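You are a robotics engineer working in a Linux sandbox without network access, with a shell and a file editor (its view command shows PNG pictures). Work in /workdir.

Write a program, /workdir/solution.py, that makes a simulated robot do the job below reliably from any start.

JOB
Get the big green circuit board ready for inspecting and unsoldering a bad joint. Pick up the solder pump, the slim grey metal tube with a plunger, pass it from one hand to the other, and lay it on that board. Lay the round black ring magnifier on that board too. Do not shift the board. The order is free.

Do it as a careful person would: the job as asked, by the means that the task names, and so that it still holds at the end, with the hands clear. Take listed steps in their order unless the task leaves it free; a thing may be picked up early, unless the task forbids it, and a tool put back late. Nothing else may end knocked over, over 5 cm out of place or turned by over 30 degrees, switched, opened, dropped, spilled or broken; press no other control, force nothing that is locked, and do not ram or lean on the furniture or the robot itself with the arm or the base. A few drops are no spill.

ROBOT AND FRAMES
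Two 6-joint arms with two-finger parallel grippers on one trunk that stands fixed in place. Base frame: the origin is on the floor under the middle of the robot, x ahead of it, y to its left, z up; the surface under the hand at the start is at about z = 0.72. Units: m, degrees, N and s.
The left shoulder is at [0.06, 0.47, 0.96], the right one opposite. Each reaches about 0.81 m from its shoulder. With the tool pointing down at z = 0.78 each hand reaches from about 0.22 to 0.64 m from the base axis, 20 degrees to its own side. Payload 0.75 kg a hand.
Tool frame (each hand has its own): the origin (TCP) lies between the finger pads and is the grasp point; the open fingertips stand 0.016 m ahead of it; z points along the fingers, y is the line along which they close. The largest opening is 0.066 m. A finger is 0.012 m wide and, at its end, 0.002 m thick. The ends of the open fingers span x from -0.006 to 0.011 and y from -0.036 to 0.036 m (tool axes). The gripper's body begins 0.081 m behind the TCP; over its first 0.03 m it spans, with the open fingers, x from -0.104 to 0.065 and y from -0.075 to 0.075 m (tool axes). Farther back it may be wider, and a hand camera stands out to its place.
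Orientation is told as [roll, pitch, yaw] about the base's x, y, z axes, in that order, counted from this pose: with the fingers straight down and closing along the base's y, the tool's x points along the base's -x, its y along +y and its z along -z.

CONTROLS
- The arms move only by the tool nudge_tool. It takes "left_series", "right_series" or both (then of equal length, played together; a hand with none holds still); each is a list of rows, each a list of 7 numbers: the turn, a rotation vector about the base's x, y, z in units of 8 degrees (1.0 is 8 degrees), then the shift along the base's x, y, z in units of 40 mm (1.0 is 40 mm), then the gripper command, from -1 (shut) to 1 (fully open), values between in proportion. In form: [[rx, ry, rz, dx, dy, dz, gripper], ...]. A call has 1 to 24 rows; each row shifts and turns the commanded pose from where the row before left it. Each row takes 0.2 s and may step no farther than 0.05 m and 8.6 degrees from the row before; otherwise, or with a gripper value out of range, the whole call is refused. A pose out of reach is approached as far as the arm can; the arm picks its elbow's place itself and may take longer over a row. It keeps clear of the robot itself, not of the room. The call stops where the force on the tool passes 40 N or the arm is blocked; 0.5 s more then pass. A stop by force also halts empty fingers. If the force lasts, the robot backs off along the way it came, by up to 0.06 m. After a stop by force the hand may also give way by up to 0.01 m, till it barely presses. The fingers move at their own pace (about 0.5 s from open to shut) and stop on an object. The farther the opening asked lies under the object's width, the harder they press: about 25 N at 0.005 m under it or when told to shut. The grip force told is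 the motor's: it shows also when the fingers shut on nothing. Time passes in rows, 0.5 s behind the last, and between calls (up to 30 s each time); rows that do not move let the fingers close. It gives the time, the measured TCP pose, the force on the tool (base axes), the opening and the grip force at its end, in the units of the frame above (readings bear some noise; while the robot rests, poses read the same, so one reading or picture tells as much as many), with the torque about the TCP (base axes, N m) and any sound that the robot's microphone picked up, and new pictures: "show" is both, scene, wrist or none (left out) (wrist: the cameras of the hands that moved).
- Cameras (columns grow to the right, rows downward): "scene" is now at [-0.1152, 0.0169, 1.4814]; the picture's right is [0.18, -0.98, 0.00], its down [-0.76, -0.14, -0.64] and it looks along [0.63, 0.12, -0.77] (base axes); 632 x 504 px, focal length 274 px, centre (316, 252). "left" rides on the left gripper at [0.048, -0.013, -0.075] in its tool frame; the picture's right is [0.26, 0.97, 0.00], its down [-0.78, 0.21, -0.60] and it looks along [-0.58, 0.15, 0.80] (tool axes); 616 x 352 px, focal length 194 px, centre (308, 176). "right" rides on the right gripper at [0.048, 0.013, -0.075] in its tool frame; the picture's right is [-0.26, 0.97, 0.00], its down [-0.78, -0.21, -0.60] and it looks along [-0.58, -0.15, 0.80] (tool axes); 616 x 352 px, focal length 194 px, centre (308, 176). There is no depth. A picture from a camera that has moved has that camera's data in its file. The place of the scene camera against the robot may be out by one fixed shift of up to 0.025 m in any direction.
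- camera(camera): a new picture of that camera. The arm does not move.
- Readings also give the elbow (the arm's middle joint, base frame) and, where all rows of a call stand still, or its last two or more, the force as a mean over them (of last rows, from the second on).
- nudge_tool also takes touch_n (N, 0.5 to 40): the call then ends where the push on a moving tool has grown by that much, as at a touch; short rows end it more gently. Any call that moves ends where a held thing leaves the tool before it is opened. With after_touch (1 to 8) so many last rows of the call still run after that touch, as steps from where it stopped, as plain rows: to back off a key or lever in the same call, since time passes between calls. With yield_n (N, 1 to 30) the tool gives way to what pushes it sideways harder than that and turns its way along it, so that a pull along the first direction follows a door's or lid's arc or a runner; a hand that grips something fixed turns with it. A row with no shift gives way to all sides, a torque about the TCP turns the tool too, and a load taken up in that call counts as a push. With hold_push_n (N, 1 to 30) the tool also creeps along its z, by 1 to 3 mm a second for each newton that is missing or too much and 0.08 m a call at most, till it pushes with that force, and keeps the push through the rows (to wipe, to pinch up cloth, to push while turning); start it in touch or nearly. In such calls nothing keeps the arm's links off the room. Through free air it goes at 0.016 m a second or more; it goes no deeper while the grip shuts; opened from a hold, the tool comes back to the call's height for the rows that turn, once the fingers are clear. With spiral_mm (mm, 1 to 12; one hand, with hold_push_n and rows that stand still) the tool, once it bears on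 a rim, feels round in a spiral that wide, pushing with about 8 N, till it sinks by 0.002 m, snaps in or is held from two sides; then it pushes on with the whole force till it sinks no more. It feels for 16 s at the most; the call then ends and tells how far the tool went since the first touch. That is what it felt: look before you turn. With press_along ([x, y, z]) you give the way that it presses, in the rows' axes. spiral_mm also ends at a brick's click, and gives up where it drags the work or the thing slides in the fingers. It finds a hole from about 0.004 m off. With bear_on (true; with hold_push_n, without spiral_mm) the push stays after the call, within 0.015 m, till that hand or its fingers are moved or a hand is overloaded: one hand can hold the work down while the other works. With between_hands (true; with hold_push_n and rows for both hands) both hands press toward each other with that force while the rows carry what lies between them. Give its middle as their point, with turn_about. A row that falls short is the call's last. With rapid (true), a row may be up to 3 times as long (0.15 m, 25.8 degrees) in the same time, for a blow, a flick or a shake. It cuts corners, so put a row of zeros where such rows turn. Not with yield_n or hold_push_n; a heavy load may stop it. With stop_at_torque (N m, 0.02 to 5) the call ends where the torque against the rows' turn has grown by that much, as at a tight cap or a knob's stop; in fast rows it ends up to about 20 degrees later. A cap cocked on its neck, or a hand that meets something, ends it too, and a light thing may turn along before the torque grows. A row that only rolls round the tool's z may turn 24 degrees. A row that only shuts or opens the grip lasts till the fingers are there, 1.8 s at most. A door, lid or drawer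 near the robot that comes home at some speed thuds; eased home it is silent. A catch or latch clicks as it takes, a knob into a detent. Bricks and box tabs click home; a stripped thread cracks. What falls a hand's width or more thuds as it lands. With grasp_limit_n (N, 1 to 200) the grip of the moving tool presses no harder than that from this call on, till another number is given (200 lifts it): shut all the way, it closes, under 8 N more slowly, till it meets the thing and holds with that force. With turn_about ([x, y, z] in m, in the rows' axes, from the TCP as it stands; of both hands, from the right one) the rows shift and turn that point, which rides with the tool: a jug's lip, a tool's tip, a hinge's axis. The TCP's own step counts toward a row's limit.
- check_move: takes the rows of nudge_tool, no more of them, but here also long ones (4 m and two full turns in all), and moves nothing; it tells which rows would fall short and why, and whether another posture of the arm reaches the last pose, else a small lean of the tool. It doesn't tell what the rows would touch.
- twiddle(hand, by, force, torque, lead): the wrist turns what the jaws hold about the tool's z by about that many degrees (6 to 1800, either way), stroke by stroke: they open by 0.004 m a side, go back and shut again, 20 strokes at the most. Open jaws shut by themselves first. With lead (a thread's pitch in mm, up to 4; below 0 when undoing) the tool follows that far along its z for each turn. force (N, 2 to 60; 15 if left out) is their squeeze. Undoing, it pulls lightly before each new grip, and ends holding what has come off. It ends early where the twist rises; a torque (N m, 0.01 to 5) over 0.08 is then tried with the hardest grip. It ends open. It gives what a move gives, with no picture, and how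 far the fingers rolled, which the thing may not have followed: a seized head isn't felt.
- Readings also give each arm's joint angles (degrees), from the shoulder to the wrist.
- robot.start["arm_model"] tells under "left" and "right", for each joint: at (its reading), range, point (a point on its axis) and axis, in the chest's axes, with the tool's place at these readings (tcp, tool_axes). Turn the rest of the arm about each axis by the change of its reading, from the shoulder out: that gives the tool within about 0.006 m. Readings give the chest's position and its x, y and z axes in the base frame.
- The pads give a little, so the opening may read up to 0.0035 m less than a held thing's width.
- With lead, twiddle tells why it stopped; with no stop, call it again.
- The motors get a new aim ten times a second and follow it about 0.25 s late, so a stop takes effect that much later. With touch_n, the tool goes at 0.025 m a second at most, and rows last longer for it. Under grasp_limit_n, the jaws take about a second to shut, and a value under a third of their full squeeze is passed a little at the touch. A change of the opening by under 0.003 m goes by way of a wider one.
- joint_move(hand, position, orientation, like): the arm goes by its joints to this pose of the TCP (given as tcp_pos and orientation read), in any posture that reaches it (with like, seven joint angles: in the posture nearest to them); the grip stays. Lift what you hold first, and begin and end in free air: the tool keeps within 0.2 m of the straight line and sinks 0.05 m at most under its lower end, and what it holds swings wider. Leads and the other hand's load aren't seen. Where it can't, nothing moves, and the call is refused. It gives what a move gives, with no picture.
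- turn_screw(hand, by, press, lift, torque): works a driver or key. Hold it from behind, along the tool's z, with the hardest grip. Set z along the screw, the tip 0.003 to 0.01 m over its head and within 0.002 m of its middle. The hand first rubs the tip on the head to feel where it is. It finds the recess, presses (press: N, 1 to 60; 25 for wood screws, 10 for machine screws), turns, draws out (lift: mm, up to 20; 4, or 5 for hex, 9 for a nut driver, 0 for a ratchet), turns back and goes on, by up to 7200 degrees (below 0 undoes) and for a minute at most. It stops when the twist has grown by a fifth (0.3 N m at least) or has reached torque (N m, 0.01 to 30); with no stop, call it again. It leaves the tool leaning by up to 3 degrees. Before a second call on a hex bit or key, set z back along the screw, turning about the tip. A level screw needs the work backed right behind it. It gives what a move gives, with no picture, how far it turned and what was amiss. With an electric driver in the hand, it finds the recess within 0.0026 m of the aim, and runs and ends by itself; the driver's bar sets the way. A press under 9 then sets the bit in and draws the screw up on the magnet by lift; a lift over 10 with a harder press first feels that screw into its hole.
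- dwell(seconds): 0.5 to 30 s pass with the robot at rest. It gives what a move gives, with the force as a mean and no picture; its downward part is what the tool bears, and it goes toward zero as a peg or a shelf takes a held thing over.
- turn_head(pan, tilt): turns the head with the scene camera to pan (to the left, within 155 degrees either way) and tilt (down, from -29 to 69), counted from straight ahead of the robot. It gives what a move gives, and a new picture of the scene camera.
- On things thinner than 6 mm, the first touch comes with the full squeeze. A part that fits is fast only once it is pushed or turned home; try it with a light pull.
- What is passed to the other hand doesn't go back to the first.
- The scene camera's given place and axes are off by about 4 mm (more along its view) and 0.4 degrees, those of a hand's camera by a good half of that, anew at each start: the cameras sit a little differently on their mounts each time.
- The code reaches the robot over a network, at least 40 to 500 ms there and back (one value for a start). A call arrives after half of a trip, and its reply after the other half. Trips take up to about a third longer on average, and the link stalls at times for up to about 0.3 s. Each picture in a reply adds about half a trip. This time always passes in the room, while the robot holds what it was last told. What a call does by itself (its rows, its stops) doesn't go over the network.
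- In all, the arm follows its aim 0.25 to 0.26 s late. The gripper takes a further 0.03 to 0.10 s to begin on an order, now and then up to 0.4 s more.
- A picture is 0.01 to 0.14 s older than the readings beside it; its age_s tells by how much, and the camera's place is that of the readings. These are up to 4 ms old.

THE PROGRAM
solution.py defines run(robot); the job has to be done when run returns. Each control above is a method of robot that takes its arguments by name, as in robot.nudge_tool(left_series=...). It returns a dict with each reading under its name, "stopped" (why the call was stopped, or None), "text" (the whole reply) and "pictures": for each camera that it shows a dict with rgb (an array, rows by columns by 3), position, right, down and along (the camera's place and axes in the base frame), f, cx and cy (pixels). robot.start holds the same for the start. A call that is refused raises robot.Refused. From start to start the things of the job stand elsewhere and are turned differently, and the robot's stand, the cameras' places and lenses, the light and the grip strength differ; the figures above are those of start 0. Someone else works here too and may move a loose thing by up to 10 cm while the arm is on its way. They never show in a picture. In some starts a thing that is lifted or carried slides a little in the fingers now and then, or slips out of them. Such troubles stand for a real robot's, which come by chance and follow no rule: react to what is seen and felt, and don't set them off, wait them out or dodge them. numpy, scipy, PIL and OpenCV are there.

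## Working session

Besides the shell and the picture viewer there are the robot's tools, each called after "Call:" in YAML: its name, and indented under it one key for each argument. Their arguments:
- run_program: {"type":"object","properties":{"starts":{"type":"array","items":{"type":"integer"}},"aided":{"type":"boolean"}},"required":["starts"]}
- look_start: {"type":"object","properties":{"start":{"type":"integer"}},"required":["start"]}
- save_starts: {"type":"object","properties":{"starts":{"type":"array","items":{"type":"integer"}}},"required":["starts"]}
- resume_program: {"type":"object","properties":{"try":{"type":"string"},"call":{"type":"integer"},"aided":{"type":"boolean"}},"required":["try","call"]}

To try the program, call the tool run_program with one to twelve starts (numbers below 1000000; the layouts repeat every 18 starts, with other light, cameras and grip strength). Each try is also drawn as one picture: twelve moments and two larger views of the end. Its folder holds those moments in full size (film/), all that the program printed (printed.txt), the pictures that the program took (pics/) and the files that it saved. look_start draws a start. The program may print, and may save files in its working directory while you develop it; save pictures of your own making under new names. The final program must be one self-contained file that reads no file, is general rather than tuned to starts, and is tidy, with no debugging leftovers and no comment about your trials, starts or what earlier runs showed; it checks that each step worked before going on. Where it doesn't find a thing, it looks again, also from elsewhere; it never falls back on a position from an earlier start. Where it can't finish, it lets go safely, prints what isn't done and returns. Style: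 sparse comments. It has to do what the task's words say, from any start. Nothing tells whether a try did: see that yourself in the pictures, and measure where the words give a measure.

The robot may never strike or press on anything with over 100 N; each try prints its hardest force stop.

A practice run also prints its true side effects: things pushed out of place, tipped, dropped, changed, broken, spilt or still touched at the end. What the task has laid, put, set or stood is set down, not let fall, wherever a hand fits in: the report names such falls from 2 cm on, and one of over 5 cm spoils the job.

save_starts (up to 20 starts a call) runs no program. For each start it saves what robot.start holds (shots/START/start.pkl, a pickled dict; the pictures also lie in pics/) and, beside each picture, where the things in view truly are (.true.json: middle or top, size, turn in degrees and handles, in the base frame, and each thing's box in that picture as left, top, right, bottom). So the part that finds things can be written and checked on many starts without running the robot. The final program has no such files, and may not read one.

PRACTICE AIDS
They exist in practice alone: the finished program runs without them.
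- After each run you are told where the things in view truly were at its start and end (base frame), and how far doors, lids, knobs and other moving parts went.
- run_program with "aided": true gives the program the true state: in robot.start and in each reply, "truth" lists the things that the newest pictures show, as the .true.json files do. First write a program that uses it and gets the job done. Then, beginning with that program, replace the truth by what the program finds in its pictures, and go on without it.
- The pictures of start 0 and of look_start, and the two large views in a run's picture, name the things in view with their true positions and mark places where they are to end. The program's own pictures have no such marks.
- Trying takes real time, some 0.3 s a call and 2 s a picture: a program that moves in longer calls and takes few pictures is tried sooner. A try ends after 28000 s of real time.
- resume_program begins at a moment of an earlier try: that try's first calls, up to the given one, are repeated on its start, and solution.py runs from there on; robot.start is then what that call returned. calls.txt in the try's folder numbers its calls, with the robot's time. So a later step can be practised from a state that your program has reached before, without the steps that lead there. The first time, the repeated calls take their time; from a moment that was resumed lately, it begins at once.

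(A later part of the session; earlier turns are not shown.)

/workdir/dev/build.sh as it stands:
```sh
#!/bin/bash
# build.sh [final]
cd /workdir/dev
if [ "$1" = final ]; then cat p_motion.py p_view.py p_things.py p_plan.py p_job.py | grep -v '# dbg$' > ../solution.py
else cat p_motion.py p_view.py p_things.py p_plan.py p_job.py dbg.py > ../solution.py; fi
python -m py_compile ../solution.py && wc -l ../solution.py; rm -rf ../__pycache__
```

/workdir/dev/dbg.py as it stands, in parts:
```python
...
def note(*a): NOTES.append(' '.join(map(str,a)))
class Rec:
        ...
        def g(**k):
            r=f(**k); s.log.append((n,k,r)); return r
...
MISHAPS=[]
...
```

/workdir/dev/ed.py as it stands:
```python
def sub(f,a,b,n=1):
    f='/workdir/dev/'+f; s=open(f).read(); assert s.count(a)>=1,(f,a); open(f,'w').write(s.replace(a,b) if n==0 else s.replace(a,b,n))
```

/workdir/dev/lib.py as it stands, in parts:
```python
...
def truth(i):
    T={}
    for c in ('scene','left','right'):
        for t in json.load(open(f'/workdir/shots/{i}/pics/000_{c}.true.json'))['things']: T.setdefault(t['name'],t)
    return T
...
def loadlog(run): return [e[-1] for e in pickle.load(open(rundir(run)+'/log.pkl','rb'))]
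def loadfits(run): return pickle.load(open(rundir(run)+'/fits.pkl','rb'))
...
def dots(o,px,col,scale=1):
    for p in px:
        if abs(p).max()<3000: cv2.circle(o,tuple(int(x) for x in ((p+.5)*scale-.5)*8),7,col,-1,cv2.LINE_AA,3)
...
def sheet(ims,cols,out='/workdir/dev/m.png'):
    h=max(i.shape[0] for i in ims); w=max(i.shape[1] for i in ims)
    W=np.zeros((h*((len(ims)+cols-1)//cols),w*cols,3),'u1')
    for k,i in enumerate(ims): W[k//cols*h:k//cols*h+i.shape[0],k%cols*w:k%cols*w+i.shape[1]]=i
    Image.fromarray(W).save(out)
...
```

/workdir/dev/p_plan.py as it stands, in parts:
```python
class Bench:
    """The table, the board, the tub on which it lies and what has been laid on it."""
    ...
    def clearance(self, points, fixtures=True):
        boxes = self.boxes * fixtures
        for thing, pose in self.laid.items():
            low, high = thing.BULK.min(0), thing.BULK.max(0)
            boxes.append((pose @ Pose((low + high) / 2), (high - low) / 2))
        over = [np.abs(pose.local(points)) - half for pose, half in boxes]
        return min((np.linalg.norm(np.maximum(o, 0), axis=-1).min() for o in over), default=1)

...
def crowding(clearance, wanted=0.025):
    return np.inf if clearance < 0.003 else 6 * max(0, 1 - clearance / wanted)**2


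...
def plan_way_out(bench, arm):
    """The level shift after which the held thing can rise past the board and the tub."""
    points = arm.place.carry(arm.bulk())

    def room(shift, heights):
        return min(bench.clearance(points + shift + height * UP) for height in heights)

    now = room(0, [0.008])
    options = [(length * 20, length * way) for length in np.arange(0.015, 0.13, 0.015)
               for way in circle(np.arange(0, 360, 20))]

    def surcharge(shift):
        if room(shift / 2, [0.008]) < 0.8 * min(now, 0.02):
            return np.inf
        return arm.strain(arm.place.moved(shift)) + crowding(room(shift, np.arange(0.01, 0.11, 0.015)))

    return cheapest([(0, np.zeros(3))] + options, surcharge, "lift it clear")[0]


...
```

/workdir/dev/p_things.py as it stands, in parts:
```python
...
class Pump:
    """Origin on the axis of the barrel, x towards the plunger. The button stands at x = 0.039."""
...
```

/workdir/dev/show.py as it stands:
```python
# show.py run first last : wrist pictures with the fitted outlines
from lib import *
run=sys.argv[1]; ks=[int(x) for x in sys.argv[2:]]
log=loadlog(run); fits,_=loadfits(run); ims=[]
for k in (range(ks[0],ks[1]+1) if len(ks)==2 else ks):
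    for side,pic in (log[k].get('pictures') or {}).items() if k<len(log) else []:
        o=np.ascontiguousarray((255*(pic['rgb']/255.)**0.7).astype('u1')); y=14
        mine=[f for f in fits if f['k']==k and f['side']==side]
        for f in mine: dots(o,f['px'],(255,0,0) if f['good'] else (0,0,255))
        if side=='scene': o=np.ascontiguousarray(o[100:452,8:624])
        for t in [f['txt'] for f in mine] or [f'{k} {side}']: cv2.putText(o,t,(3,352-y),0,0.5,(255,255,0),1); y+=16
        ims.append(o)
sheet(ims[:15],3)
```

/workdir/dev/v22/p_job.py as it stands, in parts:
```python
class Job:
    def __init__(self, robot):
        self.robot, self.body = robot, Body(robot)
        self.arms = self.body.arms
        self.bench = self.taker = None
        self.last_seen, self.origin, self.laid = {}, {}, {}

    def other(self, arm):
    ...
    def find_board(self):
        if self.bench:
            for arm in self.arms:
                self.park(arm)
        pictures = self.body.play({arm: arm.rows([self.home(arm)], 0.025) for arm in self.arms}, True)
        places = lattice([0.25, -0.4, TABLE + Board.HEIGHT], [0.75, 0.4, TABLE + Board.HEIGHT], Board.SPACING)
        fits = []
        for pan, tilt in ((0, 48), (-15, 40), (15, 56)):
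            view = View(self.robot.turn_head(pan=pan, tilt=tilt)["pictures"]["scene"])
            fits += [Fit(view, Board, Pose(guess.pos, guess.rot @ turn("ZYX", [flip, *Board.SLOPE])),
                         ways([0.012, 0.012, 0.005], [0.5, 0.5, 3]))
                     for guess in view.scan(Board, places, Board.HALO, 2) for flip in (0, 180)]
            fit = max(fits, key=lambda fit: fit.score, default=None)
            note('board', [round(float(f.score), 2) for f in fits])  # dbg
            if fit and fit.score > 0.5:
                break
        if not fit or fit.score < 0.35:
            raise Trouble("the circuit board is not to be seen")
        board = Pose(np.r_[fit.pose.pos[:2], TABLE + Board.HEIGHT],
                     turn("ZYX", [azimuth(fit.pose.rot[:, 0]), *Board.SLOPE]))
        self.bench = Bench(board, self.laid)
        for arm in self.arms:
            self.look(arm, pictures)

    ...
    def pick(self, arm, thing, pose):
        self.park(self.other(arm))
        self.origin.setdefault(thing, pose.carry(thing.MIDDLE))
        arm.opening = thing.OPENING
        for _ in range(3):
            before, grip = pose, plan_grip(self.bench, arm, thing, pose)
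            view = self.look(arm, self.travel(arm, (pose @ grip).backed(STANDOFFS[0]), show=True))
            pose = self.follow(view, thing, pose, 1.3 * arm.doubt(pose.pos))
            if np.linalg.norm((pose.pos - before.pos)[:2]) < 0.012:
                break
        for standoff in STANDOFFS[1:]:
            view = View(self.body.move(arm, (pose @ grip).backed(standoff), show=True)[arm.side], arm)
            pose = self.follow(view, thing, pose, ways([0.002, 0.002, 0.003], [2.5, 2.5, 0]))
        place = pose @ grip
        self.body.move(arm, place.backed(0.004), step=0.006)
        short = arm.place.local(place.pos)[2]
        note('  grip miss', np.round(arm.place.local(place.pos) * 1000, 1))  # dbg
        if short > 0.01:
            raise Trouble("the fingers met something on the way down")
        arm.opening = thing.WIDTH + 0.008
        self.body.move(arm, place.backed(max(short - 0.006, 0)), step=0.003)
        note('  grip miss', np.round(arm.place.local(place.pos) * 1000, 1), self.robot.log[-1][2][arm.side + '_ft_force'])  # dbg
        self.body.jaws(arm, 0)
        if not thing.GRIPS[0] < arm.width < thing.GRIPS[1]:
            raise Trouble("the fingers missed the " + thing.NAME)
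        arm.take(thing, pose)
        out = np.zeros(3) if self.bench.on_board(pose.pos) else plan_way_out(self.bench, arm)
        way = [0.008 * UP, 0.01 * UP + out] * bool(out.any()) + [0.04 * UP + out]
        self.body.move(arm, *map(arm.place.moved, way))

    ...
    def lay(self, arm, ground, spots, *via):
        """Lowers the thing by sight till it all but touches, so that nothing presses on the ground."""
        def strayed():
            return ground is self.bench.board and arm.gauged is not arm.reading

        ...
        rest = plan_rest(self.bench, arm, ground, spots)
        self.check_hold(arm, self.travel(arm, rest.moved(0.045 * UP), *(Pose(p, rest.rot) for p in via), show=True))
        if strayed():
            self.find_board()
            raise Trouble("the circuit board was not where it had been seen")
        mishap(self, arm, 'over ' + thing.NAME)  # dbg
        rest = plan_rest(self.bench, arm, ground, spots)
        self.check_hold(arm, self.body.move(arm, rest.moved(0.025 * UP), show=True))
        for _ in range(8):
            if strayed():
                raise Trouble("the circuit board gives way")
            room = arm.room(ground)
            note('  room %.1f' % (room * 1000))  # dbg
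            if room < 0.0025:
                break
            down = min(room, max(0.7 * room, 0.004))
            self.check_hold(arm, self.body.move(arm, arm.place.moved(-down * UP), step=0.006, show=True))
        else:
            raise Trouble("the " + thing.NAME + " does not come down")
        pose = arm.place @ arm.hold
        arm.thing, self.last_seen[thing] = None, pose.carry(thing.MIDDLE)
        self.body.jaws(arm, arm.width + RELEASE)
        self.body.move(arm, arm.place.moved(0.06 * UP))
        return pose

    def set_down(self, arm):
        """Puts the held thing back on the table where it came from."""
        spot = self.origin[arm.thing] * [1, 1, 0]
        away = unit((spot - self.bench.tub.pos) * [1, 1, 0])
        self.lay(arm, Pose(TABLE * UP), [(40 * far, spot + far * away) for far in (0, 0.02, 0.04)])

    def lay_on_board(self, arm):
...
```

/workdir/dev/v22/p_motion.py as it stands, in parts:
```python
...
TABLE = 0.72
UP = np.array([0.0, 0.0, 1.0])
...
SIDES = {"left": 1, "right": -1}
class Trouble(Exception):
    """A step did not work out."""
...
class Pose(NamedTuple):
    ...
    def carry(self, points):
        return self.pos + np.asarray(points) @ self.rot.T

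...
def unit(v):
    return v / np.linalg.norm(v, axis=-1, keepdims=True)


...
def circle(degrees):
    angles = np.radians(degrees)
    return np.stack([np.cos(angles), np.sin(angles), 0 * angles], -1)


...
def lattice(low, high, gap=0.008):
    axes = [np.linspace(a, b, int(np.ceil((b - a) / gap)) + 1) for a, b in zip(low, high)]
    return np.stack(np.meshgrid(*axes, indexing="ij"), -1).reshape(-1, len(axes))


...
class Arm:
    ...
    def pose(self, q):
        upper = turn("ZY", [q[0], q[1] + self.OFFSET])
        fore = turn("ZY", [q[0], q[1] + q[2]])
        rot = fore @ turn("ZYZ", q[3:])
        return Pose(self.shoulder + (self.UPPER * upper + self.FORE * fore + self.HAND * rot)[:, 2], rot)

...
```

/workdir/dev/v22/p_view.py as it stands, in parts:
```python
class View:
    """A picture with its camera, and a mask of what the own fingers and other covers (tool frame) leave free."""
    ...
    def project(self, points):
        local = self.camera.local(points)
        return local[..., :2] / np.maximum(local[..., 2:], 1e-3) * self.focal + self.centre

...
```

```bash
cd /workdir/dev; python - <<'E'
from lib import *
T=truth(3)
for n,t in T.items(): print(n,np.round(t.get('centre',t.get('top')),3),np.round(t['size'],3))
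for i in range(18):
    T=truth(i); print(i,[np.round(T[n]['centre'][:2],2).tolist() for n in ('green circuit board','solder pump','ring magnifier')])
log=loadlog('017_start55'); 
ims=[]
for r in ('017_start55','017_start38','017_start41','017_start64'):
    log=loadlog(r); pic=log[2]['pictures']['scene']; v=View(pic); o=np.ascontiguousarray((255*(pic['rgb']/255.)**0.7).astype('u1'))
    dots(o,v.project(lattice([0.3,-0.45,0.72],[0.55,0.45,0.72],0.05)),(255,0,0)); ims.append(o)
sheet(ims,2)
E
```

```text
solder pump [ 0.457 -0.361  0.73 ] [0.107 0.019 0.02 ]
green circuit board [ 0.503 -0.067  0.785] [0.18  0.35  0.032]
ring magnifier [0.385 0.158 0.728] [0.055 0.06  0.016]
blue film capacitor [0.49  0.031 0.752] [0.044 0.036 0.018]
open parts tub [0.52  0.    0.755] [0.176 0.177 0.07 ]
black point-three microfarad capacitor [0.521 0.031 0.732] [0.04  0.024 0.018]
brown four microfarad capacitor [0.57  0.036 0.755] [0.042 0.028 0.02 ]Traceback (most recent call last):
  File "<stdin>", line 3, in <module>
KeyError: 'size'
```

View /workdir/dev/m.png

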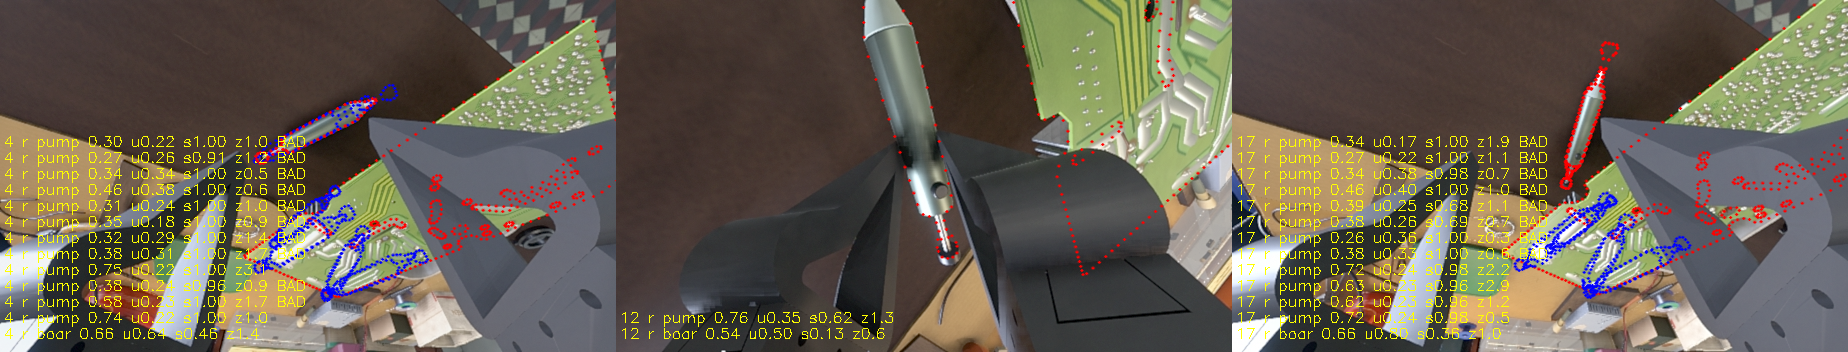

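```bash
cd /workdir/dev; python - <<'E'
from lib import *
for i in range(18):
    T=truth(i); print(i,[np.round(T[n]['centre'][:2],2).tolist() for n in ('green circuit board','solder pump','ring magnifier')],end='; ')
ims=[]
for r in ('017_start55','017_start38','017_start41','017_start64'):
    log=loadlog(r); pic=log[2]['pictures']['scene']; v=View(pic); o=np.ascontiguousarray((255*(pic['rgb']/255.)**0.7).astype('u1'))
    dots(o,v.project(lattice([0.3,-0.45,0.72],[0.55,0.45,0.72],0.05)),(255,0,0)); ims.append(o)
sheet(ims,2)
E
```

```text
0 [[0.55, -0.02], [0.51, -0.3], [0.55, 0.22]]; 1 [[0.45, -0.07], [0.41, -0.18], [0.43, 0.28]]; 2 [[0.5, -0.02], [0.55, -0.24], [0.41, 0.31]]; 3 [[0.5, -0.07], [0.46, -0.36], [0.38, 0.16]]; 4 [[0.5, -0.07], [0.51, -0.22], [0.55, 0.16]]; 5 [[0.5, -0.07], [0.42, -0.36], [0.4, 0.16]]; 6 [[0.45, -0.12], [0.41, -0.26], [0.47, 0.14]]; 7 [[0.45, -0.12], [0.49, -0.45], [0.34, 0.23]]; 8 [[0.55, -0.02], [0.6, -0.38], [0.5, 0.4]]; 9 [[0.45, -0.07], [0.36, -0.21], [0.39, 0.15]]; 10 [[0.5, -0.07], [0.54, -0.21], [0.36, 0.24]]; 11 [[0.5, -0.07], [0.43, -0.33], [0.48, 0.4]]; 12 [[0.5, -0.07], [0.42, -0.32], [0.39, 0.29]]; 13 [[0.5, -0.12], [0.4, -0.38], [0.5, 0.13]]; 14 [[0.55, -0.07], [0.51, -0.26], [0.53, 0.38]]; 15 [[0.5, -0.02], [0.46, -0.22], [0.52, 0.27]]; 16 [[0.5, -0.07], [0.46, -0.4], [0.53, 0.15]]; 17 [[0.5, -0.07], [0.46, -0.38], [0.43, 0.33]]; 
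```

View /workdir/dev/m.png

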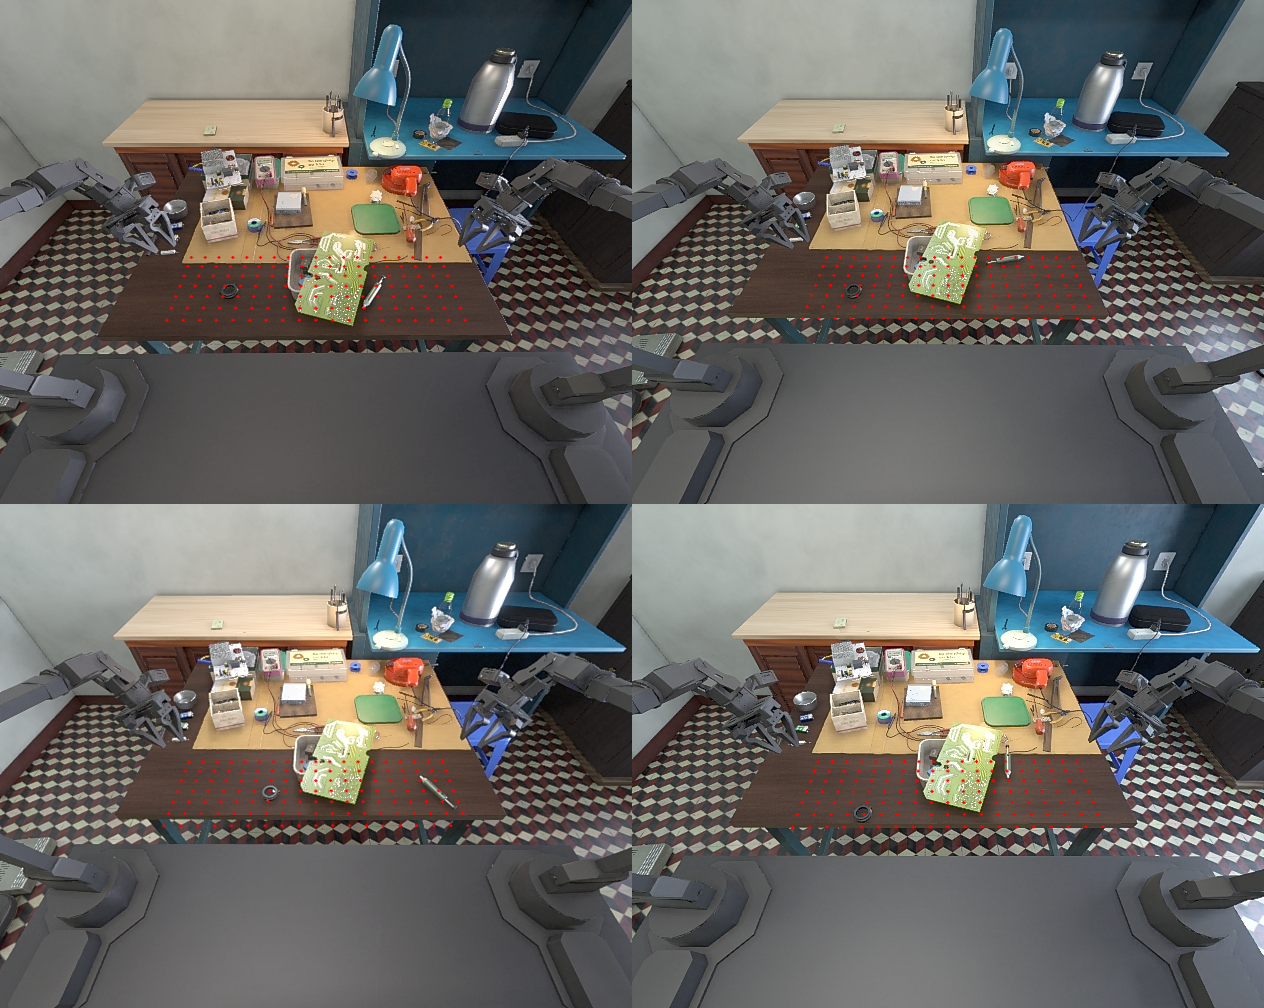

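```bash
cd /workdir; for r in runs/017_* runs/013_*; do echo -n "$r: "; grep -E "room|plan lay" $r/dbg.txt | awk '/room/{printf "%s ", $2} /plan/{printf "| "}'; echo; done; grep -h "grip miss\|take miss" runs/017_*/dbg.txt | head -50
```

```text
runs/017_start38: | | 20.8 7.3 2.3 | | 21.1 6.0 1.5 
runs/017_start41: | | 12.2 8.0 4.2 -1.5 | | 17.1 8.3 2.5 
runs/017_start51: | | 17.9 5.4 1.8 | | 19.9 5.3 1.9 
runs/017_start52: | | 18.5 4.7 1.4 | | 21.8 6.9 1.3 
runs/017_start53: | | 13.7 4.5 4.0 0.7 | | 17.0 7.2 3.3 -0.8 
runs/017_start55: | | 18.6 7.2 1.4 
runs/017_start58: | | 20.4 8.3 3.0 0.5 | | 21.4 6.9 1.9 
runs/017_start64: | | 20.7 3.9 -0.0 | | 23.3 6.5 1.3 
runs/013_start47: | | 24.1 12.2 4.3 -0.7 | | | | 21.4 8.0 1.7 -0.6 
runs/013_start49: | | 18.6 8.7 6.4 2.1 -3.7 | | | | 21.6 7.6 1.8 -0.4 
runs/013_start50: | | 30.6 7.2 1.0 | | | | 20.4 1.3 
  grip miss [-0.3  0.2  4.1]
  grip miss [-0.4  2.8  1.5] [-7.6, -4.2, 5.9]
  take miss [-0.   0.7  0.4]
  grip miss [ 0.4 -0.8  4.4]
  grip miss [0.2 0.7 0.1] [0.3, -1.3, 6.6]
  grip miss [ 0.3 -0.4  3.7]
  grip miss [0.  0.3 0.3] [-8.0, -1.9, 6.5]
  take miss [ 0.7 -1.4 -0.6]
  grip miss [-0.6  1.9  2.3]
  grip miss [ 0.7 -0.8  1.1] [0.1, 2.1, 3.5]
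  grip miss [-0.3 -0.8  3.9]
  grip miss [-0.6 -0.7  0.4] [-2.6, -1.1, 5.4]
  take miss [-1.2 -0.5  0.1]
  grip miss [0.4 0.6 3.9]
  grip miss [1.2 0.8 0.6] [-5.8, 3.2, 5.8]
  grip miss [-0.2  0.6  3.5]
  grip miss [-0.  -0.4  0.6] [-6.3, -1.8, 5.5]
  take miss [ 0.7 -1.1  0.1]
  grip miss [-0.8 -0.2  4.2]
  grip miss [ 1.2 -0.8  1.5] [-16.9, 10.0, 7.0]
  grip miss [1.  0.3 4.4]
  grip miss [ 1.3 -0.4 -0.4] [-10.6, -2.2, 5.7]
  take miss [ 0.1  0.3 -0.5]
  grip miss [1.  1.2 2.6]
  grip miss [ 0.1 -1.   0.1] [-5.5, 2.2, 6.8]
  grip miss [-0.4  0.4  4.2]
  grip miss [ 0.  -0.  -0.1] [-11.0, -6.2, 7.3]
  grip miss [-1.   1.   6.1]
  grip miss [ 1.  -1.  -1.6] [0.6, -1.1, 5.2]
  grip miss [-0.5 -0.1  4.5]
  grip miss [ 0.4  1.1 -0.1] [-12.7, -6.2, 4.8]
  take miss [ 0.3 -0.1 -0.2]
  grip miss [-1.2  0.2  4.1]
  grip miss [-1.4 -0.5  2.6] [-18.7, 12.2, 10.5]
  grip miss [0.5 0.7 4.8]
  grip miss [ 2.1 -0.2  2.5] [-19.9, -10.0, 10.1]
  take miss [ 1.   0.5 -1.1]
  grip miss [ 0.3 -0.7  2.9]
  grip miss [-0.3  1.6  0.5] [1.3, -2.5, 5.9]
```

```bash
cd /workdir/dev; python - <<'E'
from ed import sub
sub('p_plan.py','''    return np.inf if clearance < 0.003 else 6 * max(0, 1 - clearance / wanted)**2
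''','''    return np.inf if clearance < 0.003 else 1.5 * max(0, wanted / clearance - 1)
''')
sub('p_plan.py','''    options = [(length * 20, length * way) for length in np.arange(0.015, 0.13, 0.015)
''','''    options = [(length * (12 + 30 * max(way[0], 0)), length * way) for length in np.arange(0.015, 0.13, 0.015)
''')
sub('p_plan.py','''crowding(room(shift, np.arange(0.01, 0.11, 0.015)))''','''crowding(room(shift, np.arange(0.01, 0.11, 0.015)), 0.045)''')
sub('p_job.py','''        self.bench = self.taker = None
        self.last_seen, self.origin, self.laid = {}, {}, {}
''','''        self.bench = self.overview = self.taker = None
        self.last_seen, self.laid = {}, {}
''')
sub('p_job.py','''        self.bench = Bench(board, self.laid)
''','''        self.bench, self.overview = Bench(board, self.laid), view
''')
sub('p_job.py','''        self.origin.setdefault(thing, pose.carry(thing.MIDDLE))
''','')
sub('p_job.py','''        """Puts the held thing back on the table where it came from."""
        spot = self.origin[arm.thing] * [1, 1, 0]
        away = unit((spot - self.bench.tub.pos) * [1, 1, 0])
        self.lay(arm, Pose(TABLE * UP), [(40 * far, spot + far * away) for far in (0, 0.02, 0.04)])
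''','''        """Puts the held thing on a bare patch of the table, well away from the board."""
        table = Pose(TABLE * UP)
        loops = np.vstack([radius * circle(np.arange(0, 361, 15)) for radius in (0.02, 0.05, 0.08, 0.11)])
        spots = []
        for spot in lattice([0.36, 0.24, 0], [0.48, 0.42, 0], 0.03) * [1, SIDES[arm.side], 1]:
            point = table.carry(spot)
            unrest = self.overview.unrest(loops, point[None], table.rot[None])[0]
            spots.append((20 * unrest + crowding(self.bench.clearance(point), 0.16), spot))
        self.lay(arm, table, sorted(spots, key=lambda spot: spot[0])[:4])
''')
sub('p_job.py','''        for _ in range(8):
            if strayed():
                raise Trouble("the circuit board gives way")
            room = arm.room(ground)
            note('  room %.1f' % (room * 1000))  # dbg
            if room < 0.0025:
                break
            down = min(room, max(0.7 * room, 0.004))
''','''        aim = arm.reading.pos[2]
        for _ in range(8):
            if strayed():
                raise Trouble("the circuit board gives way")
            room, borne = arm.room(ground), arm.reading.pos[2] > aim + 0.011
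            note('  room %.1f lag %.1f' % (room * 1000, 1000 * (arm.reading.pos[2] - aim)))  # dbg
            if room < (0.015 if borne else 0.0025):
                break
            down = min(room, max(0.7 * room, 0.004))
            aim -= down
''')
E
python t.py; python - <<'E'
from lib import *
class R: pass
for run in ('017_start55','017_start38','017_start41','017_start64'):
    log=loadlog(run); r=R(); r.start=log[0]; job=Job(r); job.bench=Bench(Pose(*loadfits(run)[1]),{}); job.overview=View(log[2]['pictures']['scene'])
    job.lay=lambda arm,g,spots: print(run,arm.side,[(round(float(c),1),np.round(s[:2],2).tolist()) for c,s in spots])
    for a in job.arms: job.set_down(a)
E
```

```text
824
0 (  -0 p -0 r  0) c118 sl16 out 0 meet( -10 p 12 r-50)z0.865 lay( -29 p 12 r  0)[-48  27  10] ( -58 p 18 r -0) c36 sl16 out 15 lay( -26 p 18 r  0)[-127  -12    8] | 2.80 0.00 0.00 2.43 0.34 2.80 0.16 0.18 0.76 t0.3
1 (  -0 p-12 r 24) c12 sl16 out 45 meet( -10 p 12 r-50)z0.865 lay( -39 p 12 r  0)[-48  27  10] ( 112 p 18 r  0) c100 sl15 out 0 lay( -37 p 18 r  0)[-127  -12    8] | 2.80 4.92 0.54 2.44 0.00 2.80 0.01 0.01 0.25 t0.5
2 (  -0 p -0 r -6) c34 sl12 out 15 meet( -10 p 12 r-50)z0.865 lay( -32 p 12 r  0)[-48  27  10] (  87 p 18 r  0) c77 sl27 out 0 lay( -30 p 18 r  0)[-127  -12    8] | 2.80 0.26 0.35 2.43 0.00 2.80 0.00 0.00 0.52 t0.3
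3 (  -0 p -0 r  0) c156 sl28 out 0 meet( -10 p 12 r-50)z0.865 lay( -35 p 12 r  0)[-48  27  10] ( -87 p 18 r  0) c56 sl17 out 0 lay( -33 p 18 r  0)[-127  -12    8] | 2.80 0.00 0.00 2.43 0.49 2.80 0.00 0.00 0.40 t0.3
4 (  -0 p 24 r  0) c20 sl19 out 90 meet(  -0 p 12 r-55)z0.864 lay( -35 p 12 r  0)[-48  27  10] ( -87 p 21 r  0) c59 sl8 out 15 lay( -32 p 21 r  0)[-127  -12    8] | 2.80 1.20 1.08 2.88 0.37 2.80 0.72 0.38 0.42 t0.5
5 (  -0 p -6 r -6) c182 sl15 out 0 meet( -20 p 12 r-45)z0.865 lay( -35 p 12 r  0)[-48  27  10] (-133 p 18 r  0) c27 sl21 out 15 lay( -33 p 18 r  0)[-127  -12    8] | 2.80 0.18 0.01 2.41 0.52 2.80 0.02 0.18 0.36 t0.3
6 (  -0 p -0 r 12) c23 sl19 out 15 meet( -20 p 12 r-50)z0.865 lay( -41 p 15 r  0)[-48  27  12] ( -95 p 18 r  0) c79 sl16 out 0 lay( -39 p 18 r -0)[-127  -12    8] | 2.80 0.65 0.34 2.44 1.18 2.80 0.00 0.00 0.47 t0.3
7 (  -0 p -6 r  6) c134 sl18 out 0 meet( -20 p 12 r-45)z0.865 lay( -41 p 15 r  0)[-48  27  12] (  40 p 18 r  0) c109 sl24 out 0 lay( -39 p 18 r  0)[-127  -12    8] | 2.80 0.18 0.00 2.41 1.20 2.80 0.02 0.00 0.46 t0.3
8 (  -0 p -0 r -6) c125 sl11 out 0 meet( -10 p 12 r-50)z0.865 lay( -29 p 12 r  0)[-48  27  10] (-131 p 18 r  0) c208 sl18 out 0 lay( -26 p 18 r  0)[-127  -12    8] | 2.80 0.35 0.23 2.43 0.34 2.80 0.00 0.00 0.75 t0.3
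9 (  -0 p -6 r  0) c23 sl15 out 15 meet( -20 p 12 r-45)z0.865 lay( -39 p 12 r  0)[-48  27  10] ( -83 p 18 r  0) c51 sl16 out 15 lay( -37 p 18 r  0)[-127  -12    8] | 2.80 0.23 0.45 2.41 0.00 2.80 0.02 0.18 0.22 t0.3
10 (  -0 p  6 r 24) c16 sl14 out 30 meet( -10 p 12 r-45)z0.865 lay( -35 p 12 r  0)[-48  27  10] (  89 p 18 r  0) c84 sl21 out 0 lay( -33 p 18 r  0)[-127  -12    8] | 2.80 3.54 0.36 2.38 0.45 2.80 0.00 0.00 0.40 t0.4
11 (  -0 p -0 r  0) c137 sl24 out 0 meet( -10 p 12 r-50)z0.865 lay( -35 p 12 r  0)[-48  27  10] (  68 p 18 r  0) c218 sl26 out 0 lay( -33 p 18 r  0)[-127  -12    8] | 2.80 0.00 0.00 2.43 0.49 2.80 0.00 0.00 0.40 t0.3
12 ( 180 p -0 r  0) c116 sl21 out 0 meet( -10 p 12 r-50)z0.865 lay( -35 p 12 r  0)[-48  27  10] (  43 p 18 r  0) c113 sl22 out 0 lay( -33 p 18 r  0)[-127  -12    8] | 2.80 0.45 0.00 2.43 0.48 2.80 0.00 0.00 0.40 t0.3
13 (  -0 p -0 r  0) c136 sl20 out 0 meet( -10 p 12 r-50)z0.865 lay( -39 p 12 r  0)[-85  40  10] ( -62 p 18 r  0) c50 sl15 out 0 lay( -35 p 21 r  0)[-127  -12    9] | 2.80 0.00 0.00 2.43 2.73 2.80 0.03 0.01 3.18 t0.3
14 (  -0 p -0 r  0) c38 sl20 out 0 meet( -10 p 12 r-50)z0.865 lay( -33 p 12 r  0)[-85  40  10] (  25 p 18 r  0) c201 sl17 out 0 lay( -41 p 21 r  0)[-135  -35    9] | 2.80 0.00 0.04 2.43 2.35 2.80 0.00 0.00 2.33 t0.3
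15 (  -0 p -6 r  0) c52 sl14 out 0 meet( -20 p 12 r-45)z0.865 lay( -32 p 12 r  0)[-48  27  10] (   9 p 18 r  0) c52 sl19 out 0 lay( -30 p 18 r  0)[-127  -12    8] | 2.80 0.11 0.04 2.41 0.00 2.80 0.00 0.00 0.58 t0.3
16 (  -0 p -0 r  0) c172 sl27 out 0 meet( -10 p 12 r-50)z0.865 lay( -35 p 12 r -0)[-48  27  10] ( -65 p 18 r  0) c29 sl13 out 15 lay( -33 p 18 r  0)[-127  -12    8] | 2.80 0.00 0.00 2.43 0.48 2.80 0.06 0.18 0.40 t0.3
17 (  -0 p -0 r  0) c136 sl25 out 0 meet( -10 p 12 r-50)z0.865 lay( -35 p 12 r  0)[-48  27  10] (-134 p 18 r  0) c195 sl26 out 0 lay( -33 p 18 r  0)[-127  -12    8] | 2.80 0.00 0.00 2.43 0.48 2.80 0.00 0.00 0.40 t0.3
017_start55 left [(0.9, [0.36, 0.42]), (1.0, [0.39, 0.42]), (1.3, [0.36, 0.39]), (1.3, [0.39, 0.39])]
017_start55 right [(0.7, [0.39, -0.42]), (0.7, [0.39, -0.36]), (0.7, [0.39, -0.39]), (0.8, [0.39, -0.33])]
017_start38 left [(1.3, [0.45, 0.42]), (1.5, [0.42, 0.42]), (1.5, [0.42, 0.39]), (1.6, [0.42, 0.36])]
017_start38 right [(0.7, [0.45, -0.36]), (0.9, [0.42, -0.36]), (0.9, [0.42, -0.3]), (0.9, [0.42, -0.33])]
017_start41 left [(0.6, [0.48, 0.36]), (0.6, [0.45, 0.33]), (0.6, [0.45, 0.3]), (0.6, [0.45, 0.36])]
017_start41 right [(2.3, [0.45, -0.3]), (2.4, [0.45, -0.33]), (2.5, [0.48, -0.42]), (2.5, [0.48, -0.33])]
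017_start64 left [(0.7, [0.45, 0.39]), (0.7, [0.42, 0.39]), (0.7, [0.45, 0.42]), (0.8, [0.45, 0.36])]
017_start64 right [(0.7, [0.45, -0.33]), (0.7, [0.45, -0.36]), (0.7, [0.45, -0.42]), (0.7, [0.45, -0.39])]
```

```bash
cd /workdir/dev; cat >> dbg.py <<'E'
    if tag=='before solder pump' and 'regrasp' in MISHAPS: MISHAPS.remove('regrasp')
_grips=Pump.grips
Pump.grips=staticmethod(lambda: (g for g in _grips() if 'regrasp' not in MISHAPS or g[1][0]<0.01))
E
sed -i "s/^MISHAPS=.*/MISHAPS=['regrasp']/" dbg.py; ./build.sh
```

```text
1233 ../solution.py
```

Call:
run_program:
  starts: [54,56,60]
  aided: true

```text
start 54: the program ran to its end; ended at 188 s after 74 calls; force stops 0; side effects: none; picture: runs/018_start54/film.png
truly, at the start (base frame, m): solder pump middle [0.512, -0.298, 0.73], turned 157.0 degrees; green circuit board middle [0.553, -0.017, 0.785], turned -106.0 degrees; ring magnifier middle [0.55, 0.215, 0.728], turned -40.0 degrees; blue film capacitor middle [0.54, 0.081, 0.752], turned -49.0 degrees; black eight microfarad capacitor middle [0.529, 0.075, 0.733], turned -89.0 degrees; solder pump plunger middle [0.588, -0.33, 0.73], slid to -0.0 (shut 0.0, open 0.032); open parts tub middle [0.57, 0.05, 0.755], turned -90.0 degrees; black point-three microfarad capacitor middle [0.571, 0.081, 0.732], turned -87.0 degrees; brown four microfarad capacitor middle [0.62, 0.086, 0.755], turned -17.0 degrees; brown five microfarad capacitor middle [0.617, 0.077, 0.734], turned -9.0 degrees; black wire offcut middle [0.673, -0.164, 0.726]; hand coil of solder middle [0.729, -0.181, 0.728], turned -78.0 degrees; rusty flat file middle [0.765, -0.344, 0.726], turned 164.0 degrees; red screwdriver middle [0.863, -0.318,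 0.736], turned -6.0 degrees; long-nose pliers handle middle [0.74, 0.071, 0.732], turned to -0.0 degrees (shut 0.0, open 32.0); long-nose pliers middle [0.754, 0.083, 0.732], turned 92.0 degrees
truly, at the end (base frame, m): solder pump middle [0.507, 0.042, 0.813], turned 142.0 degrees; green circuit board middle [0.553, -0.017, 0.785], turned -106.0 degrees; ring magnifier middle [0.434, 0.004, 0.809], turned -31.0 degrees; blue film capacitor middle [0.54, 0.081, 0.752], turned -49.0 degrees
truly, parts that move: solder pump plunger slides from 0 (shut) to 32 (open) mm: -0 at the start, -0 to -0 on the way, -0 at the end; long-nose pliers handle turns from 0 (shut) to 32 (open) degrees: -0 at the start, -0 to -0 on the way, -0 at the end; solder pump button slides from 0 (shut) to 3 (open) mm: -0 at the start, -0 to -0 on the way, -0 at the end; wire strippers handle turns from 0 (shut) to 32 (open) degrees: -0 at the start, -0 to -0 on the way, -0 at the end
Setback: the solder pump left no room for the other hand

start 56: the program ran to its end; ended at 211 s after 79 calls; force stops 0; side effects: none; picture: runs/018_start56/film.png
truly, at the start (base frame, m): solder pump middle [0.551, -0.239, 0.73], turned -76.0 degrees; green circuit board middle [0.503, -0.017, 0.785], turned -106.0 degrees; ring magnifier middle [0.409, 0.306, 0.728], turned -143.0 degrees; blue film capacitor middle [0.49, 0.081, 0.752], turned -49.0 degrees; black eight microfarad capacitor middle [0.479, 0.075, 0.733], turned -89.0 degrees; open parts tub middle [0.52, 0.05, 0.755], turned -90.0 degrees; black point-three microfarad capacitor middle [0.521, 0.081, 0.732], turned -87.0 degrees; brown four microfarad capacitor middle [0.57, 0.086, 0.755], turned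 -17.0 degrees; brown five microfarad capacitor middle [0.567, 0.077, 0.734], turned -9.0 degrees; solder pump plunger middle [0.531, -0.159, 0.73], slid to -0.0 (shut 0.0, open 0.032); black wire offcut middle [0.623, -0.164, 0.726]; long-nose pliers handle middle [0.69, 0.071, 0.732], turned to -0.0 degrees (shut 0.0, open 32.0); long-nose pliers middle [0.704, 0.083, 0.732], turned 92.0 degrees; hand coil of solder middle [0.679, -0.181, 0.728], turned -78.0 degrees; red test lead middle [0.763, 0.182, 0.74]; black test lead middle [0.766, 0.198, 0.737]
truly, at the end (base frame, m): solder pump middle [0.451, 0.034, 0.813], turned 133.0 degrees; green circuit board middle [0.503, -0.017, 0.785], turned -106.0 degrees; ring magnifier middle [0.37, 0.01, 0.81], turned 85.0 degrees; blue film capacitor middle [0.49, 0.081, 0.752], turned -49.0 degrees; black point-three microfarad capacitor middle [0.521, 0.081, 0.732], turned -87.0 degrees; brown four microfarad capacitor middle [0.57, 0.086, 0.755], turned -17.0 degrees; open parts tub middle [0.52, 0.05, 0.755], turned -90.0 degrees; solder pump plunger middle [0.506, -0.026, 0.811], slid to -0.0 (shut 0.0, open 0.032); brown five microfarad capacitor middle [0.567, 0.077, 0.734], turned -9.0 degrees; black wire offcut middle [0.623, -0.164, 0.726]; rusty flat file middle [0.715, -0.344, 0.726], turned 164.0 degrees
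truly, parts that move: solder pump plunger slides from 0 (shut) to 32 (open) mm: -0 at the start, -0 to -0 on the way, -0 at the end; long-nose pliers handle turns from 0 (shut) to 32 (open) degrees: -0 at the start, -0 to -0 on the way, -0 at the end; solder pump button slides from 0 (shut) to 3 (open) mm: -0 at the start, -0 to -0 on the way, -0 at the end; wire strippers handle turns from 0 (shut) to 32 (open) degrees: -0 at the start, -0 to -0 on the way, -0 at the end
Setback: the solder pump is no longer where it was
Setback: the solder pump left no room for the other hand

start 60: the program ran to its end; ended at 1581 s after 297 calls; force stops 0; side effects: pump was dragged, not carried; picture: runs/018_start60/film.png
truly, at the start (base frame, m): solder pump middle [0.41, -0.261, 0.73], turned 168.0 degrees; green circuit board middle [0.453, -0.117, 0.785], turned -106.0 degrees; ring magnifier middle [0.474, 0.143, 0.728], turned -173.0 degrees; solder pump button middle [0.448, -0.269, 0.742], slid to -0.0 (shut 0.0, open 0.003); solder pump plunger middle [0.49, -0.278, 0.73], slid to -0.0 (shut 0.0, open 0.032); blue film capacitor middle [0.44, -0.019, 0.752], turned -49.0 degrees; black wire offcut middle [0.573, -0.264, 0.726]; black eight microfarad capacitor middle [0.429, -0.025, 0.733], turned -89.0 degrees; open parts tub middle [0.47, -0.05, 0.755], turned -90.0 degrees; brown four microfarad capacitor middle [0.52, -0.014, 0.755], turned -17.0 degrees; hand coil of solder middle [0.629, -0.281, 0.728], turned -78.0 degrees; brown five microfarad capacitor middle [0.517, -0.023, 0.734], turned -9.0 degrees; red screwdriver middle [0.763, -0.418, 0.736], turned -6.0 degrees; rusty flat file middle [0.665, -0.444, 0.726], turned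 164.0 degrees; terminal strip middle [0.727, -0.431, 0.73], turned -85.0 degrees; long-nose pliers handle middle [0.64, -0.029, 0.732], turned to -0.0 degrees (shut 0.0, open 32.0)
truly, at the end (base frame, m): solder pump middle [0.447, -0.197, 0.73], turned 112.0 degrees; green circuit board middle [0.453, -0.117, 0.785], turned -106.0 degrees; ring magnifier middle [0.327, -0.091, 0.81], turned -143.0 degrees; solder pump plunger middle [0.479, -0.272, 0.73], slid to -0.0 (shut 0.0, open 0.032); black wire offcut middle [0.573, -0.264, 0.726]; forty-seven ohm resistor middle [0.6, 0.493, 0.725], turned -82.0 degrees; hand coil of solder middle [0.629, -0.281, 0.728], turned -78.0 degrees; copper wire coil middle [0.696, 0.336, 0.775], turned -72.0 degrees; grey wire coil middle [0.702, 0.288, 0.775], turned -63.0 degrees; open parts tub middle [0.47, -0.05, 0.755], turned -90.0 degrees; red screwdriver middle [0.763, -0.418, 0.736], turned -6.0 degrees; rusty flat file middle [0.665, -0.444, 0.726], turned 164.0 degrees; grey cable hank middle [0.698, 0.314, 0.749], turned -73.0 degrees; blue film capacitor middle [0.44, -0.019, 0.752], turned -49.0 degrees; green nine-volt battery middle [0.67, 0.498, 0.728], turned -100.0 degrees
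truly, parts that move: solder pump button slides from 0 (shut) to 3 (open) mm: -0 at the start, -0 to -0 on the way, -0 at the end; solder pump plunger slides from 0 (shut) to 32 (open) mm: -0 at the start, -0 to -0 on the way, -0 at the end; long-nose pliers handle turns from 0 (shut) to 32 (open) degrees: -0 at the start, -0 to -0 on the way, -0 at the end; crocodile clip jaw turns from 0 (shut) to 24 (open) degrees: -0 at the start, -0 to -0 on the way, -0 at the end; wire strippers handle turns from 0 (shut) to 32 (open) degrees: -0 at the start, -0 to -0 on the way, -0 at the end
Setback: the solder pump is no longer where it was
Setback: the solder pump is not to be seen
Setback: the solder pump is not to be seen
Setback: the solder pump is not to be seen
Setback: the solder pump is not to be seen
Setback: the solder pump is not to be seen
Setback: the solder pump is not to be seen
Setback: the solder pump is not to be seen
Setback: the solder pump is not to be seen
Setback: the solder pump is not to be seen
Setback: the solder pump is not to be seen
Setback: the solder pump is not to be seen
Not done: the solder pump does not lie on the board.
```

```bash
cd /workdir; grep -v "BAD" runs/018_start60/dbg.txt | cut -c1-130 | head -50; cd dev; python show.py 018_start60 4 5 6 7 8 9 10 11 12
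```

```text
board [0.67, 0.54, 0.25, 0.29]
2 r boar 0.74 u0.61 s0.86 z1.2 bias [-1.7 -1.9 -0.4] skew [-0.5  0.4  3.8]
3 s pump 0.73 u0.14 s1.00 z0.8 at [ 405. -268.  730.] yaw -12 d [ 3.9 -2.1  0. ]
3 s pump 0.68 u0.14 s1.00 z0.8 at [ 425. -273.  730.] yaw 168 d [-2.5  0.7  0. ]
3 s pump 0.66 u0.09 s1.00 z1.4 at [ 439. -276.  730.] yaw 169 d [-3.7 -3.1  0. ]
3 s pump 0.74 u0.13 s1.00 z1.7 at [ 406. -268.  730.] yaw -12 d [-9.1 -2.   0. ]
   plan look there cost 2.80
4 r boar 0.64 u0.76 s0.31 z1.1 bias [-2.1 -5.1 -5. ] skew [-1.3  0.9  3.4]
4 r pump 0.77 u0.18 s1.00 z0.9 at [ 406. -266.  728.] yaw -12 d [ 2.1 -2.3 -2.4]
4 r pump 0.59 u0.20 s1.00 z1.0 at [ 425. -271.  734.] yaw 168 d [-6.1 -0.5  4.1]
4 r pump 0.52 u0.13 s1.00 z1.5 at [ 438. -273.  731.] yaw 168 d [-8.5  4.2  0.8]
4 r pump 0.77 u0.18 s1.00 z2.1 at [ 406. -266.  728.] yaw -12 d [-12.6   4.3  -2. ]
   plan grip the solder pump cost 7.79
5 r boar 0.48 u0.50 s0.08 z0.5 bias [-2.9 -5.2 -4.7] skew [-0.7  1.3  4.2]
5 r pump 0.76 u0.18 s1.00 z0.7 at [ 404. -266.  729.] yaw -11 d [-2.6 -0.3 -1. ]
## SETBACK 6 the solder pump is no longer where it was
   plan look there cost 2.80
8 r boar 0.64 u0.81 s0.31 z0.6 bias [-1.9 -4.7 -6.8] skew [-1.3  0.7  3.4]
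8 r pump 0.62 u0.24 s0.65 z2.6 at [ 445. -201.  727.] yaw -70 d [-7.2 12.  -3.2]
   plan look there cost 2.80
9 r boar 0.60 u0.57 s0.35 z1.2 bias [-3.7 -7.7 -3.8] skew [-1.5  1.   3.7]
   plan look there cost 2.90
10 r boar 0.65 u0.70 s0.45 z0.7 bias [ -3.1 -10.2  -3.9] skew [-1.3  1.1  3.1]
   plan look there cost 2.85
13 r boar 0.56 u0.61 s0.16 z1.1 bias [-4.7 -9.1 -5.9] skew [0.8 0.8 3.7]
   plan look there cost 2.82
   plan look there cost 2.90
18 r boar 0.54 u0.68 s0.20 z1.0 bias [-7.3 -8.2 -3.6] skew [ 0.2 -0.   3.7]
   plan look there cost 2.80
20 r boar 0.77 u0.56 s0.61 z1.4 bias [ -3.5 -11.9   0.2] skew [-1.8  0.8  3.5]
   plan look there cost 2.80
21 r boar 0.71 u0.75 s0.83 z0.8 bias [ -1.8 -10.1  -1.8] skew [-1.6  1.5  3.3]
   plan look there cost 2.80
22 r boar 0.64 u0.58 s0.16 z0.6 bias [-2.2 -9.  -1.5] skew [-0.6  1.8  4.4]
   plan look there cost 2.80
23 r boar 0.54 u0.50 s0.16 z0.8 bias [-2.2 -5.4 -0.8] skew [-0.8  1.1  4.8]
   plan look there cost 2.80
24 r boar 0.65 u0.47 s0.50 z0.9 bias [-3.4 -9.6 -1.1] skew [-1.5  1.4  3.6]
   plan look there cost 2.80
25 r boar 0.59 u0.76 s0.32 z0.9 bias [-3.6 -7.5 -2.6] skew [-1.4  1.2  3.8]
   plan look there cost 2.80
26 r boar 0.58 u0.42 s0.36 z1.0 bias [-5.3 -7.6 -3.9] skew [-0.7  1.   3.2]
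   plan look there cost 2.80
   plan look there cost 2.80
   plan look there cost 2.80
   plan look there cost 2.80
## SETBACK 31 the solder pump is not to be seen
   plan look there cost 2.87
35 r boar 0.56 u0.69 s0.14 z0.7 bias [-5.5 -7.9 -5. ] skew [-0.4  0.7  3.4]
   plan look there cost 2.82
```

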